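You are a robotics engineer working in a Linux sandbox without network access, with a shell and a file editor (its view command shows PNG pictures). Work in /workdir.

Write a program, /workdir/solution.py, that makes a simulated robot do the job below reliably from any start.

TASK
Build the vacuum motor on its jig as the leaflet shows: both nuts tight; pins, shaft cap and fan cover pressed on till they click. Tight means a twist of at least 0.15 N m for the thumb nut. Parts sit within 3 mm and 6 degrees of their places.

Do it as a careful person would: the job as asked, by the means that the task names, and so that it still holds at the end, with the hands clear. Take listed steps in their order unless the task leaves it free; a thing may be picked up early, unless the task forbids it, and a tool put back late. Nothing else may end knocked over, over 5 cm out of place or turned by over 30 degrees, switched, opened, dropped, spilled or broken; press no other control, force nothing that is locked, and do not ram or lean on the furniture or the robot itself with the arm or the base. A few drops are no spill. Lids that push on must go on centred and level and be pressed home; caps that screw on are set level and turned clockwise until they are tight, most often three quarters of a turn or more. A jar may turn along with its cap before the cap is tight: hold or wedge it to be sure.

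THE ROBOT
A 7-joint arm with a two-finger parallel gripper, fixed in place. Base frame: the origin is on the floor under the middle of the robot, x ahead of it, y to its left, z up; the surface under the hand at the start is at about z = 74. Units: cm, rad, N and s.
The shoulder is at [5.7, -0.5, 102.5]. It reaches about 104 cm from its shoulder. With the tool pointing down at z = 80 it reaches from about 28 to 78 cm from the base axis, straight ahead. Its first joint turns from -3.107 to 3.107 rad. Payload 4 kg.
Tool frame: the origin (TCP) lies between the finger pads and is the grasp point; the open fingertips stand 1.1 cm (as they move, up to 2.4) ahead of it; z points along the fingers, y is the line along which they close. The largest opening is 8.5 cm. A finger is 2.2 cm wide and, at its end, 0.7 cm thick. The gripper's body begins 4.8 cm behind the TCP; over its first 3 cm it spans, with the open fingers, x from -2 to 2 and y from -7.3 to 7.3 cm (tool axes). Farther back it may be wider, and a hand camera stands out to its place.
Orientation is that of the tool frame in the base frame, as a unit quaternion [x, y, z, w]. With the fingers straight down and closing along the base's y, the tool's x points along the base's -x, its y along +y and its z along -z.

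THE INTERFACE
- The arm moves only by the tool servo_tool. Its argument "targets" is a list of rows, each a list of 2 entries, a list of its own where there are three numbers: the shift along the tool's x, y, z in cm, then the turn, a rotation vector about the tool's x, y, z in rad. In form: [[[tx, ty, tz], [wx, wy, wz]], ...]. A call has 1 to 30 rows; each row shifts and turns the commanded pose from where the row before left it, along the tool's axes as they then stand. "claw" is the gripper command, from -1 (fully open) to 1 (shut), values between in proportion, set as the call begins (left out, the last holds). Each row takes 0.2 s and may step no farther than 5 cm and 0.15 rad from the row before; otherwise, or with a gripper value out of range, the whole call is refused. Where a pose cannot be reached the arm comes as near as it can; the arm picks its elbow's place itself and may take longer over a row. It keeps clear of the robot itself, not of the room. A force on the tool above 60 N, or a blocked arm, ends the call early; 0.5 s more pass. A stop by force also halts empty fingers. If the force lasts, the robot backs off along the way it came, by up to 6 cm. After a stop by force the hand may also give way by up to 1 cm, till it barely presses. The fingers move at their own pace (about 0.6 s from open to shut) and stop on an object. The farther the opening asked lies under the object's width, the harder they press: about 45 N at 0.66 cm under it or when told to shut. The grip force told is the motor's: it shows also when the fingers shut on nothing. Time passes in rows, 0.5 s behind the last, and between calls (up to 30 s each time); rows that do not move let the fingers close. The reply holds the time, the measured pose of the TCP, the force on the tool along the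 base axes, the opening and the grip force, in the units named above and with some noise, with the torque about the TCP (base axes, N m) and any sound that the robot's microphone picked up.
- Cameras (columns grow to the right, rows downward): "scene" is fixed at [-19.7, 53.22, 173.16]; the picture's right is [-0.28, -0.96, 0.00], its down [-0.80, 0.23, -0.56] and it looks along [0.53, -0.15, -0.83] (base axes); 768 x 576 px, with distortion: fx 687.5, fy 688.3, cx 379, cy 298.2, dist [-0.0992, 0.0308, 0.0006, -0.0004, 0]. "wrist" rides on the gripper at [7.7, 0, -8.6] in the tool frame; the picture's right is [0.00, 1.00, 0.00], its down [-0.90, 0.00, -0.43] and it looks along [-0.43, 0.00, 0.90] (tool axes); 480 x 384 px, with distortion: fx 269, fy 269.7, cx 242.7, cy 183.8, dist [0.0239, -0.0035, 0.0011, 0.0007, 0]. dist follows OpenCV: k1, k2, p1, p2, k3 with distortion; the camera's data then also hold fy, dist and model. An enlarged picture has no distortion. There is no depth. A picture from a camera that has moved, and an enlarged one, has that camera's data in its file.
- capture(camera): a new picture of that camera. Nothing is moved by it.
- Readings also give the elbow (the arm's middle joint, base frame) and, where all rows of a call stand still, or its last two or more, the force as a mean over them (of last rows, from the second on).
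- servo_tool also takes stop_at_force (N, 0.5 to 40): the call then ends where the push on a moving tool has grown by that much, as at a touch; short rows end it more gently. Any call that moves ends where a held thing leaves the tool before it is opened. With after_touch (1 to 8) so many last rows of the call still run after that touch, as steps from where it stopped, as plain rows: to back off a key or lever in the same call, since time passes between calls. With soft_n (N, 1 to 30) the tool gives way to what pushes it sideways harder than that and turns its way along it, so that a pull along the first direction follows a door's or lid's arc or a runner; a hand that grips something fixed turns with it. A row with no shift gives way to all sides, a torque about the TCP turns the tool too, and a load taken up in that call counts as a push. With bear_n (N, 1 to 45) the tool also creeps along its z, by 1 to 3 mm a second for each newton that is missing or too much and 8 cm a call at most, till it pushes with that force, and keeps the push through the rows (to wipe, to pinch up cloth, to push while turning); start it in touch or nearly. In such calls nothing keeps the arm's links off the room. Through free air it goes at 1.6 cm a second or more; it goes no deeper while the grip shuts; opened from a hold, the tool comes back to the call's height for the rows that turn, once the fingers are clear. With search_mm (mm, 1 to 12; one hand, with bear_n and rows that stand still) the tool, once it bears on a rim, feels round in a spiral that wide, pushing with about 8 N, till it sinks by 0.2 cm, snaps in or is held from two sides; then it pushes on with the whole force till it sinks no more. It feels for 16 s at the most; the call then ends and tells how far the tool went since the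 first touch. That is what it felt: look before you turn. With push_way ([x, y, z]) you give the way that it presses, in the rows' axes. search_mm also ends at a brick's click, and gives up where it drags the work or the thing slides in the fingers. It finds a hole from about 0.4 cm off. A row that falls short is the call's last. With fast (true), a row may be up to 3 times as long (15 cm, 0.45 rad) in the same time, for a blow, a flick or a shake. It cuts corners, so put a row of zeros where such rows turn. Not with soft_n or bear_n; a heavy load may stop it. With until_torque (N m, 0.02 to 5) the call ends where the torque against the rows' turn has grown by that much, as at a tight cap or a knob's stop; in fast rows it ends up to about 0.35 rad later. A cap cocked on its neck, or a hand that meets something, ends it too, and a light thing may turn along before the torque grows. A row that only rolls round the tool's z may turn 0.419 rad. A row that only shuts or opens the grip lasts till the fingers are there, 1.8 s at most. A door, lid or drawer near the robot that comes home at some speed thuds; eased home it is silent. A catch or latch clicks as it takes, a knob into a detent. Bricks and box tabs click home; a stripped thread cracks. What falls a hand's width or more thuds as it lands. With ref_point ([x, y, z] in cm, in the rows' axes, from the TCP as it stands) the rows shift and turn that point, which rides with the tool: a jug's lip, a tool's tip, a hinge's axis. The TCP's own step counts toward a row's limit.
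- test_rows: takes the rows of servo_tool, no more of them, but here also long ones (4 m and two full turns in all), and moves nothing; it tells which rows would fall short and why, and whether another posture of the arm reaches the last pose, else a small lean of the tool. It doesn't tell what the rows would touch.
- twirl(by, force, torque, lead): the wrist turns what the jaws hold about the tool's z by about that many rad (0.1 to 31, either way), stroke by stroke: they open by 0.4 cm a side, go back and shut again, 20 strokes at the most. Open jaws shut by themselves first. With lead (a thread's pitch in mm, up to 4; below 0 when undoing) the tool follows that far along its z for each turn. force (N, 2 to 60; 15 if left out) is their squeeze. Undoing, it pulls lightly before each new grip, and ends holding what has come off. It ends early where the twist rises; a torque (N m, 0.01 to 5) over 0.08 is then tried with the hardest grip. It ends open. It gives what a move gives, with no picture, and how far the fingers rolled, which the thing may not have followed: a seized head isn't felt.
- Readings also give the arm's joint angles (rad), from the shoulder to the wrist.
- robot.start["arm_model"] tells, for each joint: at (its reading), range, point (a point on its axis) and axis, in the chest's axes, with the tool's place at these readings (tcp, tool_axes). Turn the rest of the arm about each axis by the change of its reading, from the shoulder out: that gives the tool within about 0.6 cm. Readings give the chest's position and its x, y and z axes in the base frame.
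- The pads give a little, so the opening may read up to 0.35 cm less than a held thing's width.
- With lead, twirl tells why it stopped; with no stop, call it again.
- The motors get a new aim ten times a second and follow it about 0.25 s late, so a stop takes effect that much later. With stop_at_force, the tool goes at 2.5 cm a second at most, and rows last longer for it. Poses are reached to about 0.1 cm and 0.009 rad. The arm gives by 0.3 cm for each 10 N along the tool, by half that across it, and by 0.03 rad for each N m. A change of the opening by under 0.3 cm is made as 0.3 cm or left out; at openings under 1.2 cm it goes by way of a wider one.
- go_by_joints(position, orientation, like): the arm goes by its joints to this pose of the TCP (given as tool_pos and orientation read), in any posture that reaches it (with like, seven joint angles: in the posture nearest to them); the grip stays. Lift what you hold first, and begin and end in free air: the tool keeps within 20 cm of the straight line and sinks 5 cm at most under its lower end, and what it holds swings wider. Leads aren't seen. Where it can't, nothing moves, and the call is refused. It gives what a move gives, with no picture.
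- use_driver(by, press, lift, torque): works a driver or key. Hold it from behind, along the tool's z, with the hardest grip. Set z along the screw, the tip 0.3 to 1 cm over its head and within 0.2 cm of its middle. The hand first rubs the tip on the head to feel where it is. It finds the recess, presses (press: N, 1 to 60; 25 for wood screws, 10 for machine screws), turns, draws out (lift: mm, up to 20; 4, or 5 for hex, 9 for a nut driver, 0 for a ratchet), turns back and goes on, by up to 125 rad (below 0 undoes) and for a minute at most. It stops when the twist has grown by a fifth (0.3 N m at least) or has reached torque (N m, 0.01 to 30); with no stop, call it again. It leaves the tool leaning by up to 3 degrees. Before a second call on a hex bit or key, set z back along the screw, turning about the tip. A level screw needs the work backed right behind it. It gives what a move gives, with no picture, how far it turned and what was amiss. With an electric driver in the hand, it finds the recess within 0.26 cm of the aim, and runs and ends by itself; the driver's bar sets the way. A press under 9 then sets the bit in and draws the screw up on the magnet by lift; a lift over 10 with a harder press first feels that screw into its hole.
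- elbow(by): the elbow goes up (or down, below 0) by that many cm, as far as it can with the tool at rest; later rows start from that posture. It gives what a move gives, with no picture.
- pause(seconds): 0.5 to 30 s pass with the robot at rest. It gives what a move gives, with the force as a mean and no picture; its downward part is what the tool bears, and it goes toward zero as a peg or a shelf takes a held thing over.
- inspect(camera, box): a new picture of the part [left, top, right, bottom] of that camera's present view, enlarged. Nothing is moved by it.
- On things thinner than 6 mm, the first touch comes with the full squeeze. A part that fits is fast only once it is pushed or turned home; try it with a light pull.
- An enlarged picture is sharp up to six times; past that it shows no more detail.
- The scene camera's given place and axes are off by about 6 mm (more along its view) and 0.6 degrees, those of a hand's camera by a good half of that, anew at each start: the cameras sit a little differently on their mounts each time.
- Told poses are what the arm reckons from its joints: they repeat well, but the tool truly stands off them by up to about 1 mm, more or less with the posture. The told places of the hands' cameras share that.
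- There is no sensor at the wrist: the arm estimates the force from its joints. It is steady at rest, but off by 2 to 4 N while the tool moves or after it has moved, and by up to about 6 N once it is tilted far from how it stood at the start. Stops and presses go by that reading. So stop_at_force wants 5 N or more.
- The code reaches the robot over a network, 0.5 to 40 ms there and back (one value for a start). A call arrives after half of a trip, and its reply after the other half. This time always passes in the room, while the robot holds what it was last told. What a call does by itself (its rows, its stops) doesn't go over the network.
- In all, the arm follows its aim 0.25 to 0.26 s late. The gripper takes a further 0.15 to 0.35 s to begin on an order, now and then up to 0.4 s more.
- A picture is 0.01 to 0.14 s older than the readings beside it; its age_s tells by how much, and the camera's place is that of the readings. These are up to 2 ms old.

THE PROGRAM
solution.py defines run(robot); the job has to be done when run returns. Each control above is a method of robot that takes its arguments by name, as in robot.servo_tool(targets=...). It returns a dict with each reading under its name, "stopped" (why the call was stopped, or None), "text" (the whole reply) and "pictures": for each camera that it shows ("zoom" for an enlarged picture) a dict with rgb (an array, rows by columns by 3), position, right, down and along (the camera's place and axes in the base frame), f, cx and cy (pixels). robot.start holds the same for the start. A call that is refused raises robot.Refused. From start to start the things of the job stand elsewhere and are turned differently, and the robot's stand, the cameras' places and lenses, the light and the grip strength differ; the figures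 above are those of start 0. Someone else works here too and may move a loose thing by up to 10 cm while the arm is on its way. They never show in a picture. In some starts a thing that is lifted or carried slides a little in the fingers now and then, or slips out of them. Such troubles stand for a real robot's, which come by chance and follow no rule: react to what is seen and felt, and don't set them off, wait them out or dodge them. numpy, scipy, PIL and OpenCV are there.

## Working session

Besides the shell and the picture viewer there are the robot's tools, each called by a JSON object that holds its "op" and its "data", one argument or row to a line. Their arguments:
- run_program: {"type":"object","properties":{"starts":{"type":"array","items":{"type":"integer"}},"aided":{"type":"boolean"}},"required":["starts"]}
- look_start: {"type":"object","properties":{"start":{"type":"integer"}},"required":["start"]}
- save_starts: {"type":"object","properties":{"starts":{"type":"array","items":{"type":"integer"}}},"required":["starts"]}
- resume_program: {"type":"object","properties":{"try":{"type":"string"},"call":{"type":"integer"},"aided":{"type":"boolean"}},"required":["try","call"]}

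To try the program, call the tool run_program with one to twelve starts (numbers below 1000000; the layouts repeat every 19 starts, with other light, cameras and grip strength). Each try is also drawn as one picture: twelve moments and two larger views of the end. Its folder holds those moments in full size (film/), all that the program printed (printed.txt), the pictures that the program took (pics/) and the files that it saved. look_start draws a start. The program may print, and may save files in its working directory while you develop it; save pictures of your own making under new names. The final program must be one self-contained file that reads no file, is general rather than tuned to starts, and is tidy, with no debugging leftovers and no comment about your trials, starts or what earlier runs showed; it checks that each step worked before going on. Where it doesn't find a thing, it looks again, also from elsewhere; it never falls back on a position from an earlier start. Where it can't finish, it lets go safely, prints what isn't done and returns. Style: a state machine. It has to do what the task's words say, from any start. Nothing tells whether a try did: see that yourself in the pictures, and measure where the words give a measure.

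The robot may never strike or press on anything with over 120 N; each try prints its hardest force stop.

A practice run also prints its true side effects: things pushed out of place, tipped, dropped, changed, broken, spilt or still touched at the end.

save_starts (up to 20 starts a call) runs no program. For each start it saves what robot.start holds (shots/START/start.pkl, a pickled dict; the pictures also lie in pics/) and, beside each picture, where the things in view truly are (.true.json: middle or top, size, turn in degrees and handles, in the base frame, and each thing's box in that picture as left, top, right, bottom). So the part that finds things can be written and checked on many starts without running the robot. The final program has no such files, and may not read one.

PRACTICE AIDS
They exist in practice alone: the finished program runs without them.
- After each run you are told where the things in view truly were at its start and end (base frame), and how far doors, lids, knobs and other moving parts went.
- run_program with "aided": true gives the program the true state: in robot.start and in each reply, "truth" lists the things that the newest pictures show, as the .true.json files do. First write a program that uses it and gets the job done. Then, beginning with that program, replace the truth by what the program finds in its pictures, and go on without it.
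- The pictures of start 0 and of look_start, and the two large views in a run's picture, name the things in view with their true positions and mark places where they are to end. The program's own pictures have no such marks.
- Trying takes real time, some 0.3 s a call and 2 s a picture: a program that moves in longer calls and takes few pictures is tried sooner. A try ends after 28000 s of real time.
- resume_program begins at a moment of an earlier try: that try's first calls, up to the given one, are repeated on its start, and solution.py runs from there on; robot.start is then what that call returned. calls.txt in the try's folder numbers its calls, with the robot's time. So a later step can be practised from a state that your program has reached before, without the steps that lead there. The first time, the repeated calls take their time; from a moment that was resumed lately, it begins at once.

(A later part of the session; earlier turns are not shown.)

```bash
cd /workdir/dev; cat ma_build.py
```

```text
from m9_plan import *


# ---------------------------------------------------------------- the skills

ON_TABLE = np.array([0.4, 0.4, 0.04, 0.0, 0.0, 0.16])
ON_JIG = np.array([0.07, 0.07, 0.04, 0.0, 0.0, 0.01])
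IN_PLACE = np.array([0.15, 0.15, 0.3, 0.04, 0.04, 0.03])
ASKEW = np.array([1.0, 1.0, 0.8, 0.15, 0.15, 0.15])
JUST_TAKEN = np.array([0.1, 0.06, 0.015, 0.0, 0.004, 0.01])
IN_HAND = np.array([0.06, 0.03, 0.015, 0.0, 0.02, 0.01])
SLID = np.array([0.5, 0.05, 0.5, 0.03, 0.25, 0.12])
PRESS_FACES = {BEARING: (0.8, 1.3), PIN: (2.59, 0.0), CAP: (2.0, 0.0), COVER: (4.3, 4.9), SEAL: (0.95, 4.8)}
LOOKALIKES = {BRACKET: turns_of(0.0, np.pi / 6)[1:6], CAP: [shift(z=2.0) @ INVERTED],
              PIN: [shift(z=4.09) @ INVERTED]}
HARDEST_PRESS, LIGHT_PULL = 52.0, 7.0
NUT_LEAD, NUT_TORQUE, NUT_WAIST = 0.8, 0.25, 1.2


class Ruined(Trouble):
    """The work is no longer on its jig."""


def shows(thing, borne, least=SEEN):
    """Whether pictures that bear out that share of its edges show the part; the rotor's grey flanks have little
    contrast with the mat, so less will do for it."""
    return borne > least * (0.7 if thing.kind is ROTOR else 1.0)


class Worker:
    """Looks at, takes, puts in and fastens one part."""

    def __init__(self, arm, bench):
        self.arm, self.bench = arm, bench
        self.grip = self.tracing = self.pressed_across = None

    def locate(self, thing):
        """Looks at a loose part from close by, and from another side too unless it plainly lies as it was thought to;
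        tells whether it is there."""
        bench, pictures, tumbled = self.bench, [], thing in self.bench.tumbled
        outlooks = sorted(bench.outlooks(thing), key=lambda look: look[0] + 1.5 * angle_between(look[1], Z))
        aside = [look for look in outlooks if angle_between(look[1], outlooks[0][1]) > 0.5]
        for _, _, tool in outlooks[:1] + aside[:1]:
            bench.travel(tool)
            pictures.append(self.arm.picture_of(thing, 3.0 if tumbled or pictures else 1.5))
            if not tumbled and shows(thing, self.recognise(thing, pictures[-1:]), PLAIN):
                return True
        return self.make_out(thing, pictures, MADE_OUT if tumbled else PLAIN)

    def recognise(self, thing, pictures):
        """Fits a part that lies as it was thought to, or as something that looks much like that. Gives how well the
        pictures bear it out."""
        others = self.bench.things(but=thing)
        place, borne = coloured_fit(thing, pictures, ON_TABLE, others)
        for change in LOOKALIKES.get(thing.kind, ()):
            other, better = coloured_fit(Thing(thing.kind, thing.pose @ change), pictures, ON_TABLE, others)
            place, borne = (other, better) if better > borne + 0.02 else (place, borne)
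        if borne > SEEN:
            thing.pose = place
        return borne

    def make_out(self, thing, pictures, least):
        """Finds how a part lies that may have fallen or toppled; tells whether it is there. An unforeseen pose has
        to be borne out better than least."""
        bench, borne = self.bench, self.recognise(thing, pictures)
        place, better = hunt(thing.kind, pictures, thing.middle, 2.0, bench.things(but=thing), bench.floor)
        if better > max(borne + 0.05, least):
            loose = Thing(thing.kind, place)
            flat = Thing(thing.kind, at_rest(loose, bench.floor))
            near = np.abs(flat.skin - loose.skin).max() < 0.35
            thing.pose = flat.pose if near and self.recognise(flat, pictures) > SEEN else place
        elif borne <= SEEN:
            return False
        bench.tumbled.discard(thing)
        return True

    def take(self, thing, grasp):
        arm, bench, name = self.arm, self.bench, thing.kind.name
        arm.open_to(grasp.opening)
        bench.travel(raised(thing.pose @ grasp.tool, 4.0))
        place, borne = fit(thing, [arm.picture_of(thing)], ON_TABLE * 0.4, bench.things())
        if not shows(thing, borne):
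            raise Trouble(f"the {name} doesn't show under the fingers")
        thing.pose, goal = place, place @ grasp.tool
        if arm.move(shift(z=1.5) @ goal, within=0.5, stop_at_force=15) or arm.move(goal, 0.15, 0.5, stop_at_force=12):
            raise Trouble(f"the fingers met something on their way to the {name}")
        arm.open_to(0.0)
        aside = (inverse(arm.pose) @ thing.pose @ grasp.tool)[1, 3]
        thing.pose, self.grip = pose(-aside * arm.pose[:3, 1]) @ thing.pose, grasp.grip
        if not -0.38 < arm.opening - grasp.grip.width < 0.28 + 0.1 * grasp.grip.width or not self.trace(thing):
            arm.open_to(grasp.opening)
            raise Trouble(f"the fingers did not get the {name}")
        arm.held, arm.held_width = thing, grasp.grip.width

    def resists(self):
        """Pulls lightly on the held part; tells whether it is fast, so that lifting it would lift the work."""
        return self.arm.feel(Z * 1.0, LIGHT_PULL, 0.1)

    def lift(self):
        """Lifts the held part clear of what it lay on or stood in."""
        thing, others = self.arm.held, self.bench.things(but=self.arm.held)
        clear = (z for z in (3, 5, 8, 11, 14)
                 if gap_between(Thing(thing.kind, shift(z=z) @ thing.pose), others, 1) > 0.3)
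        self.arm.rise(next(clear, 3))

    def glance(self, thing):
        """A picture of the part in the fingers, the other things, the pads' pose, and that pose turned to the ray
        from the camera, along which the picture tells least."""
        picture, pads = self.arm.picture_of(thing, 1.2), self.arm.pose @ shift(z=tip_of(self.grip.width) - 0.6)
        ray = carry(inverse(pads), picture.eye[:3, 3])
        return picture, self.bench.things(but=thing), pads, pads @ spin(Y, np.arctan2(-ray[0], -ray[2]))

    def trace(self, thing):
        """Measures how the fingers have taken the part, and keeps how it looks there; tells whether it shows."""
        picture, others, _, along_ray = self.glance(thing)
        place, borne = fit(thing, [picture], ON_TABLE / 2, others)
        if borne > max(fit(thing, [picture], JUST_TAKEN, others, along_ray)[1] + 0.15, 0.5):
            thing.pose = place
        thing.pose, borne = fit(thing, [picture], JUST_TAKEN + self.grip.play, others, along_ray)
        self.tracing = traced(thing, picture, others) if shows(thing, borne) else None
        return self.tracing is not None

    def look_in_hand(self, thing):
        """Measures how the part sits in the fingers, going by how it looked when it was taken. Gives how well the
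        picture bears that out, and whether the part has slid."""
        (picture, others, pads, along_ray), before = self.glance(thing), thing.pose
        near = fit(Thing(self.tracing, before), [picture], IN_HAND + self.grip.play, others, along_ray)
        far = fit(Thing(self.tracing, before), [picture], SLID + self.grip.play, others, pads)
        thing.pose, borne = far if far[1] > max(near[1] + 0.12, 0.45) else near
        change = step_of(inverse(pads) @ thing.pose @ inverse(before) @ pads)
        return borne, np.linalg.norm(change[:3]) > 0.3 or np.linalg.norm(change[3:]) > 0.1

    def sight(self, things, pictures):
        """The small motion that brings things which stand together in line with the pictures, and how well those bear
        it out."""
        others = [other for other in self.bench.things() if other not in things]
        motion, borne = fit(Thing(Assembly(things), np.eye(4)), pictures, ON_JIG, others)
        return motion if borne > SEEN else np.eye(4), borne

    def tool_for(self, target, goal, height):
        """The tool's pose that has the held part that far from its goal."""
        return goal @ pose(target.way * height) @ inverse(self.arm.held.pose) @ self.arm.pose

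    def hover(self, target, goal):
        """The tool's pose that has the held part so far short of its goal that nothing hides it from the camera."""
        arm, others = self.arm, self.bench.things(but=self.arm.held)
        points = carry(inverse(arm.pose) @ arm.held.pose, self.tracing.edges[:, :3])
        near, *farther = (self.tool_for(target, goal, target.entry + more) for more in (2, 4, 6, 8, 11))
        tools = [near] + [tool for tool in farther if np.isfinite(awkwardness(tool))
                          and clearance(tool, arm.opening, others, self.bench.floor) > 0.3]
        shown = [in_sight(carry(tool, points), (tool @ arm.mount)[:3, 3], others).mean() for tool in tools]
        return tools[np.argmax(np.minimum(shown, 0.9))]

    def insert(self, target, goal):
        """Takes the held part in, feeling round for the way if it sticks; tells whether it may be let go."""
        arm, way = self.arm, goal[:3, :3] @ target.way
        depth = target.entry - target.release
        end = target.release - 0.22 * (depth < 0.3) if target.release else -0.4
        finished_later = target.step and target.step.finish in ("press", "screw")
        enough = target.caught if finished_later else target.release + min(0.3, depth / 4)

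        def height():
            return offsets(arm.held.pose, goal, target.way)[0]

        for above, pace in ((1.1, 0.6), (0.4, 0.4)):
            if height() > target.entry + above:
                arm.move(self.tool_for(target, goal, target.entry + above), pace=pace, stop_at_force=15)
        arm.run(straight_path(arm.aim, self.tool_for(target, goal, end), 0.3), stop_at_force=10)
        if not target.entry:
            return height() < 0.45
        for search in ({},) if depth < 0.5 else ({}, {"search_mm": 3}, {"search_mm": 5}):
            for _ in range(3):
                before = height()
                if before > enough:
                    arm.bear(-way, 12, 0.4 if search else 1.0, **search)
                if height() > before - 0.15:
                    break
                if height() > enough:
                    arm.feel(way * (end - height()), 10, 0.3)
        return height() < max(enough, target.caught) and offsets(arm.held.pose, goal, target.way)[1] < 0.8

    def let_go(self, grasp):
        """Opens the fingers a little, and farther for as long as they still press, and draws them back."""
        arm = self.arm
        arm.open_to(max(grasp.let_go, arm.opening + 0.4))
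        for _ in range(4):
            if arm.reply["grip_force"] > 5:
                arm.open_to(arm.opening + 0.6)
        arm.move(raised(arm.aim, 4.0), within=1.0, pace=1.5)

    def shed(self, grasp):
        """After a slip: where the fingers still have the part by some end, sets it down."""
        arm = self.arm
        arm.open_to(0.0)
        if arm.opening > 0.25:
            arm.feel(-Z * (arm.pose[2, 3] - self.bench.floor - 2.5), 8)
            arm.open_to(grasp.opening)

    def stand_over(self, goal):
        """Brings the hand straight over the goal, turned as suits the arm best."""
        point = goal[:3, 3] + Z * 9.0
        tools = (pose(point, hand_axes(heading(point - SHOULDER) + yaw)) for yaw in np.linspace(-1.5, 1.5, 7))
        self.bench.travel(min(tools, key=awkwardness))

    def screw(self, goal, again):
        """Takes the nut that stands on its rod afresh from straight above and runs it down; tells whether it is
        tight, so that a second try turns it no farther. The fingertips follow it down, or they would slide off."""
        arm, width = self.arm, GRIPS[NUT][0].width
        arm.open_to(width + 0.9)
        point = goal[:3, 3] + Z * (NUT_WAIST + tip_of(width))

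        def set_tips(above):
            tool = pose(point + Z * above, between(arm.aim[:3, 2], -Z) @ arm.aim[:3, :3])
            arm.move(tool, 0.12 + max(above, 0.0), 0.4, stop_at_force=12)
            return apart(arm.pose, tool) < 0.5 and not arm.fell_short

        set_tips(1.0)
        for count in range(7):
            if not set_tips(-0.07 * min(count + 2 * again, 3)):
                break
            reply = arm.note(arm.robot.twirl(by=31.0, lead=NUT_LEAD, torque=NUT_TORQUE))
            if abs(arm.opening - width - 1.0) > 0.8:
                break
            if "torque" in (reply["stopped"] or "") and reply["fingers rolled"] < 0.5:
                return True
        return False

    def pressing_pose(self, thing, goal, again):
        """The tool's pose with the fingertips on the seated part: clear of other things, with one finger on the side
        that stands high, and if it is pressed again, across the way they stood before."""
        bench, (face, opening) = self.bench, PRESS_FACES[thing.kind]
        point, others = carry(goal, Z * face), bench.things(but=thing)

        def merit(tool):
            room = min(clearance(shift(z=z) @ tool, opening, others, bench.floor, 0.5) for z in (0.3, 2, 5))
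            same = abs(tool[:3, 1] @ self.pressed_across) if again else 0.0
            return room - 0.3 * awkwardness(tool) + 3 * abs(tool[:3, 1] @ thing.pose[:3, 2]) - 0.15 * same

        tool = max((pose(point + Z * tip_of(opening), hand_axes(heading(point - SHOULDER) + yaw))
                    for yaw in np.linspace(-2.4, 2.4, 49)), key=merit)
        self.pressed_across = tool[:3, 1]
        return tool, opening

    def press(self, thing, goal, clicks, again):
        """Presses the part down with the fingertips, harder and harder, till it clicks or sits and sinks no more.
        Tells whether it did, and how high over its goal the fingertips felt it last."""
        arm, heard, (tool, opening) = self.arm, self.arm.clicks, self.pressing_pose(thing, goal, again)
        over = max(thing.pose[2, 3] - goal[2, 3], 0) + 0.7
        arm.open_to(opening)
        self.bench.travel(shift(z=over + 4) @ tool)
        arm.move(shift(z=over + 0.7) @ tool, stop_at_force=10)
        arm.move(shift(z=over) @ tool, pace=0.4, stop_at_force=10)
        arm.feel(-Z * (over + 0.4), 8, 0.3)
        heights, pushed = [np.inf, np.inf], np.zeros(3)
        for _ in range(18 + int(over / 0.3)):
            off, force = arm.pose[:3, 3] - tool[:3, 3], np.array(arm.reply["wrist_force"])
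            heights.append(off[2])
            seated = not clicks and heights[-1] < 0.22 and heights[-3] - heights[-1] < 0.06
            if seated or arm.clicks > heard or force[2] > HARDEST_PRESS:
                break
            way = (0.015 * force - 0.5 * off) * [1, 1, 0] - 0.3 * Z
            if arm.creep(way)["stopped"]:
                pushed = np.zeros(3)
                break
            pushed = pushed + way
        arm.creep(0.6 * Z - pushed, 0.5)
        if thing.kind is not BEARING:
            arm.open_to(opening + 0.6)
        arm.rise(3.0 + over)
        return seated or arm.clicks > heard, heights[-1]

    def examine(self, thing, goal, target, base):
        """Looks at a part that was put on base, from two sides. Gives the motion that brings base in line with the
        pictures, and the part's pose in them; None for that where it doesn't show near its goal."""
        bench, pictures = self.bench, []
        outlooks = bench.outlooks(thing)
        pairs = [(a[0] + b[0] - 1.5 * min(angle_between(a[1], b[1]), 0.75), a[2], b[2])
                 for a, b in product(outlooks, outlooks)]
        for tool in sorted(min(pairs, key=lambda pair: pair[0])[1:], key=lambda tool: apart(tool, self.arm.pose)):
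            bench.travel(tool)
            pictures.append(self.arm.picture_of(thing, max(4.5 - thing.kind.radius, 1.0)))
        (motion, shown), others = self.sight(base, pictures), bench.things(but=thing)
        guesses = [Thing(thing.kind, motion @ goal @ pose(target.way * height))
                   for height in np.linspace(0, target.entry, 2 + int(target.entry))]
        fits = [coloured_fit(guess, pictures, IN_PLACE, others) for guess in guesses]
        if max(borne for _, borne in fits) < 0.5:
            fits += [coloured_fit(Thing(thing.kind, fit(guess, pictures, ASKEW, others)[0]), pictures, IN_PLACE, others)
                     for guess in guesses]
        place, borne = max(fits, key=lambda pair: pair[1] * (offsets(pair[0], motion @ goal, target.way)[0] > -0.5))
        if borne <= SEEN and shown < 0.12:
            raise Ruined(f"neither the {thing.kind.name} shows nor what it was put on")
        return motion, place if borne > SEEN else None
```

```bash
cd /workdir/dev; cat m8_bench.py
```

```text
from m7_arm import *


# ---------------------------------------------------------------- what is known of the bench

LARGE = (BRACKET, IMPELLER, COVER, FRAME, STATOR, ROTOR, SEAL)
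SMALL = (HOLDER, HOLDER, BEARING, BEARING, NUT, NUT, SPACER, COLLAR, CAP, PIN, PIN)
FAINT, LIKELY, SEEN, MADE_OUT, PLAIN = 0.15, 0.22, 0.35, 0.45, 0.55
HALVES = ((15, 10, 265, 210), (215, 10, 465, 210))
FINGERS_BOX = (60, 180, 420, 384)
RINGS = ([(40, 42, 0.0), (60, 42, 0.0), (84, 46, 0.4)], [(93, 48, 0.5), (70, 42, 0.1), (49, 42, 0.0)])
FARTHEST_LEFT = 1.3
EASY_POSTURE = (0.25, 0.0, 1.6, 0.0, 1.25)
MAP_CORNER, MAP_SIZE, MAP_CELL = np.array([-60.0, -120.0]), (380, 480), 0.5
TABLE_TOP = 74.0
CELLS = np.dstack([np.moveaxis(np.indices(MAP_SIZE), 0, -1) * MAP_CELL + MAP_CORNER, np.full(MAP_SIZE, TABLE_TOP)])


class Bench:
    """Keeps track of the fixtures, the loose parts and the parts that are built in."""

    def __init__(self, arm):
        self.arm, self.floor = arm, TABLE_TOP
        self.jig = self.stand = self.leaflet = None
        self.loose, self.built, self.missing = [], [], list(LARGE + SMALL)
        self.ghosts, self.shunned, self.merits, self.tumbled = [], [], {}, set()
        self.table = np.zeros(MAP_SIZE, bool)

    def things(self, but=None):
        return [thing for thing in [self.jig, self.stand, self.leaflet] + self.built + self.loose
                if thing not in (None, but)]

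    # ------------------------------------------------------------ getting about

    def route(self, goal, lifts):
        """Poses and joint angles that take the hand, and what it holds, from over its place to over the goal."""
        arm, things = self.arm, self.things(but=self.arm.held)

        def free(tool, margin):
            load = arm.held and Thing(arm.held.kind, tool @ inverse(arm.pose) @ arm.held.pose)
            if load and (gap_between(load, things, margin) < margin or load.skin[:, 2].min() < self.floor + margin):
                return False
            return clearance(tool, arm.opening, things, self.floor + margin, margin) >= margin

        for margin in (2.0, 0.6):
            for lift in lifts:
                height = max(min(arm.aim[2, 3], self.floor + 20), goal[2, 3]) + lift
                up, over = (raised(tool, max(height - tool[2, 3], 0)) for tool in (arm.aim, goal))
                first = arm.joints + joints_for(up, arm.joints) - joints_for(arm.aim, arm.joints)
                across, angles = joint_path(up, first, over, joints_for(over, joints_for(goal)))
                ends = straight_path(up, arm.aim, 2.0)[:-1] + straight_path(over, goal, 2.0)[:-1]
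                if all(free(tool, margin) for tool in across[1:]) and all(free(tool, 0.01) for tool in ends):
                    return across, angles
        return None, None

    def travel(self, goal, detours=2):
        """Goes up, across and down to the goal: by rows where the arm is at ease, else by its joints. Where there is
        no such way, it goes by an easy posture near the robot, first on its own side, then on the goal's."""
        arm = self.arm
        for attempt, lifts in enumerate(((-50, -6, 0, 3, 6, 10, 14, 19, 25), (3, 6, 10, 14, 19, 25), (12, 18, 25))):
            across, angles = self.route(goal, lifts)
            if across is None and detours:
                bearing, *_, roll = arm.joints if detours > 1 else joints_for(goal)
                self.travel(tool_at([bearing, *EASY_POSTURE, np.clip(roll, -2.0, 2.0)]), 0)
                return self.travel(goal, detours - 1)
            if across is None:
                raise Trouble("the arm finds no way there")
            if not attempt and angles[:, 5].min() > 0.5 and abs(angles[0, 2]) < 0.45:
                stopped = arm.run(rows_through([arm.aim] + across + [goal]))
            else:
                stopped = apart(arm.aim, across[0]) > 0.1 and arm.move(across[0], within=2.0)
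                legs = 1 + int(np.abs(angles[-1] - angles[0])[:6].max() / 0.9)
                marks = np.linspace(0, len(across) - 1, legs + 1).round().astype(int)
                for first, last in zip(marks, marks[1:]):
                    stopped = stopped or arm.swing(across[first + 1:last + 1], angles[last])
                stopped = stopped or (apart(arm.aim, goal) > 0.1 and arm.move(goal))
            if not stopped and apart(arm.pose, goal) < 0.6:
                return
        raise Trouble("the arm does not get there")

    def can_look_from(self, tool):
        joints, things = joints_for(tool), self.things(but=self.arm.held)
        at_ease = slack(joints) > 0 and joints[5] > 0.2
        return at_ease and clearance(tool, self.arm.opening, things, self.floor + 2, 2) >= 2

    def view(self, point, distance, swing=0.0, slant=0.0):
        """Takes the camera to where it looks at the point, as nearly in the way asked as arm and room allow."""
        bearing = heading(point - SHOULDER)
        ways = [(abs(more) + abs(aside) * 0.6 + back / 25, more, aside, back) for back in (0, 6, 14)
                for more in (0, 0.15, 0.3, 0.45, 0.6, 0.8, -0.2) for aside in (0, -0.4, 0.4, -0.9, 0.9, -1.5, 1.5)]
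        for _, more, aside, back in sorted(ways):
            tool = self.arm.view_pose(point, distance + back, bearing + np.clip(swing + aside, -2.2, 2.2), slant + more)
            if self.can_look_from(tool):
                return self.travel(tool)
        raise Trouble("the camera can't get there")

    def outlooks(self, thing):
        """The close views that can be had of the thing: a cost, the way from it to the camera and the tool's pose."""
        arm, bearing, found = self.arm, heading(thing.middle - SHOULDER), []
        points, distance = carry(thing.pose, thinned(thing.kind.edges, 40)[:, :3]), 19 + 1.1 * thing.kind.radius
        for swing in (0.0, -0.7, 0.7, -1.4, 1.4, -2.1, 2.1):
            for slant in (-0.3, 0.0, 0.25, 0.5, 0.75, 1.0):
                for back in (0, 7, 15):
                    tool = arm.view_pose(thing.middle, distance + back, bearing + swing, slant)
                    if self.can_look_from(tool):
                        eye = (tool @ arm.mount)[:3, 3]
                        cost = 0.12 * abs(swing) + back / 20 + 0.5 * max(0.6 - joints_for(tool)[5], 0)
                        found.append((cost, in_sight(points, eye, self.things(but=thing) + [thing]).mean(), eye, tool))
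                        break
        if not found:
            raise Trouble(f"the camera can't get to the {thing.kind.name}")
        most = max(shown for _, shown, _, _ in found) + 0.01
        return [(cost + 2 * (1 - shown / most), unit(eye - thing.middle), tool) for cost, shown, eye, tool in found]

    # ------------------------------------------------------------ looking over the whole bench

    def sweep(self, offset=0.0):
        """Pictures of the table from arcs round the robot."""
        stops, pictures = [], []
        for k, bearing in enumerate(np.arange(FARTHEST_LEFT - offset, -1.6, -0.46)):
            for radius, distance, slant in RINGS[k % 2]:
                point = SHOULDER * [1, 1, 0] + radius * level(bearing) + self.floor * Z
                if np.linalg.norm(CELLS[self.table] - point, axis=1).min(initial=np.inf) < 5:
                    stops.append((point, distance, 0.0, slant))
        for stop in stops:
            try:
                self.view(*stop)
            except Trouble:
                continue
            pictures += [self.arm.picture(box=box) for box in HALVES]
        return [picture for picture in pictures if np.mean(picture.colours["mat"] > 0.5) > 0.1]

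    def map_table(self, pictures):
        """Finds the table's outline from where the mat shows."""
        mat = np.any([shot.read(shot.colours["mat"], shot.project(CELLS)) > 0.6 for shot in pictures], axis=0)
        labels, count = ndimage.label(ndimage.binary_opening(mat, iterations=3))
        largest = labels == 1 + np.argmax(np.bincount(labels.ravel(), minlength=count + 2)[1:])
        outline = cv2.convexHull(np.argwhere(largest)[:, ::-1].astype(np.int32))
        self.table = cv2.fillConvexPoly(np.zeros(MAP_SIZE, np.uint8), outline, 1) > 0

    def find_leaflet(self, picture):
        """Finds the leaflet, which the arm has to keep clear of, by its outline and by the mat before its foot."""
        feet, mat, best = CELLS[::3, ::3].reshape(-1, 1, 3), picture.colours["mat"], (0.0, None)
        face, outline = thinned(LEAFLET.skin, 30), rectangle((-21.1, 21.1), (0, 30), 0)[::2]
        for yaw in np.arange(0, 2 * np.pi, 0.08):
            place, before = spin(Z, yaw) @ LEAFLET_TILT, carry(spin(Z, yaw), line((-20, -3, 0), (20, -3, 0), 8)[:, :3])
            near = feet[picture.read(mat, picture.project(feet + before)).mean(1) > 0.4]
            near = near[picture.read(mat, picture.project(near + carry(place, face)), 1).mean(1) < 0.3]
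            if len(near):
                points = near + carry(place, outline[:, :3])
                normals = picture.normals(points, carry(place, outline[:, 3:]))
                scores = picture.agreement(picture.project(points), normals, 2.5).mean(1)
                best = max(best, (scores.max(), pose(near[scores.argmax(), 0]) @ place), key=lambda pair: pair[0])
        if best[0] > LIKELY:
            self.leaflet = Thing(LEAFLET, best[1])
            self.leaflet.pose, _ = fit(self.leaflet, [picture], (1.0, 1.0, 0.1, 0, 0, 0.04))

    def find_fixtures(self, pictures):
        for name, kind in (("jig", JIG), ("stand", STAND)):
            found = sightings(kind, pictures, self.floor, self.things())
            if getattr(self, name) is None and found and found[0][0] > LIKELY:
                setattr(self, name, found[0][1])
        return self.jig is not None and self.stand is not None

    def find_missing(self, pictures, fallen=False, least=LIKELY):
        """Looks in the pictures for the parts whose places aren't known; with fallen, however they may lie.

        Small parts look much alike, so they vie for each place, first also with those not yet seen from close by."""
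        small = list(dict.fromkeys(SMALL))
        for group, contest in [([kind], False) for kind in LARGE] + [(small, True), (small, False)]:
            found, settled = [], [thing for thing in self.things() if not (contest and thing in self.merits)]
            for kind in (kind for kind in group if kind in self.missing):
                rests = range(len(kind.rests)) if fallen else (0,)
                found += sightings(kind, pictures, self.floor, settled, rests)
                if fallen or kind.radius < 2:
                    for shelf, height in self.shelves():
                        found += sightings(kind, pictures, height, settled, rests, shelf)
            found = [(score * thing.kind.radius ** 0.3, thing) for score, thing in found if score > least]
            for merit, thing in sorted(found, key=lambda pair: -pair[0]):
                self.enter(thing, merit)

    def enter(self, thing, merit):
        """Takes a sighting for a missing part, unless its place is better explained otherwise."""
        taken = self.things() + [ghost for ghost in self.ghosts if ghost.kind is thing.kind]
        rivals = [other for other in taken if overlap(thing, other)]
        wins = all(other.kind is not thing.kind and self.merits.get(other, np.inf) < merit - 0.1 for other in rivals)
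        if thing.kind in self.missing and wins:
            for other in rivals:
                self.lose(other)
            self.missing.remove(thing.kind)
            self.loose.append(thing)
            if thing.kind in SMALL:
                self.merits[thing] = merit

    def lose(self, thing):
        """Takes note that the part isn't where it was thought to be."""
        self.loose.remove(thing)
        self.missing.append(thing.kind)

    def review(self, pictures, least=LIKELY):
        """Brings what is known of the loose parts in line with new pictures."""
        for thing in list(self.loose):
            shots = [shot for shot in best_shots(thing, pictures) if shot.inside(shot.project(thing.skin)).all()
                     and in_sight(thing.skin, shot.eye[:3, 3], self.things(but=thing) + [shot.hand]).mean() > 0.7]
            if shots and fit(thing, shots, (0.2, 0.2, 0.03, 0, 0, 0.05), self.things())[1] < LIKELY:
                self.lose(thing)
        known = set(self.loose)
        self.find_missing(pictures, True, least)
        self.tumbled |= set(self.loose) - known

    def comb(self, kind, point, offset):
        """Looks for a missing part in ever more thorough ways, and pauses after each: on flat places round the point,
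        if there is one; there again, however faintly it shows; leaning on things there; all over the table."""
        if point is not None:
            point, pictures = np.append(point[:2], self.floor), []
            for swing, slant in ((0.0, 0.0), (1.5, 0.2), (-1.5, 0.2)):
                self.view(point, 38, swing, slant)
                pictures += [self.arm.picture(box=box) for box in HALVES]
                yield self.review(pictures[-2:])
            yield self.review(pictures, FAINT)
            place, borne = hunt(kind, pictures, point + Z * 6, 9.0, self.things(), self.floor)
            if borne > SEEN:
                thing = Thing(kind, place)
                self.tumbled.add(thing)
                yield self.enter(thing, 1.0)
        yield self.review(self.sweep(offset))

    def shelves(self):
        """The flat things on which a small part may lie, each with the height of its top."""
        tops = {JIG: PLATE_TOP, STAND: 3.15, FRAME: 0.6, BRACKET: 2.08, IMPELLER: 1.0}
        return [(thing, thing.pose[2, 3] + tops[thing.kind]) for thing in self.things() if thing.kind in tops]

    def calibrate(self, earlier):
        """Looks at the fingers, and at the jig from several sides, which tells both where the jig is and how the
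        camera sits on the hand; puts the earlier pictures right."""
        arm, jig, pictures, fingers = self.arm, self.jig, [], []
        arm.open_to(WIDEST)
        for swing, slant in ((1.7, 0.0), (1.0, 0.5), (0.0, 0.35), (0.0, -0.3), (-1.0, 0.5), (-1.7, 0.0)):
            self.view(jig.middle, 29, swing, slant)
            pictures.append(arm.picture_of(jig, 1.2))
            if slant <= 0:
                fingers.append(arm.picture(box=FINGERS_BOX))
        arm.settle_mount(fingers)
        for picture in pictures:
            picture.eye = picture.eye @ arm.mount_error
        pivot = carry(inverse(arm.mount @ arm.mount_error), BETWEEN_PADS)
        jig.pose, lean = fit_mount(jig, pictures, self.things(), pivot)
        arm.mount_error, self.floor = arm.mount_error @ lean, jig.pose[2, 3]
        for picture in earlier:
            picture.eye = picture.eye @ arm.mount_error
        self.stand.pose[2, 3] = self.floor
        self.stand.pose, _ = fit(self.stand, best_shots(self.stand, earlier), (0.5, 0.5, 0, 0, 0, 0.1), self.things())
```

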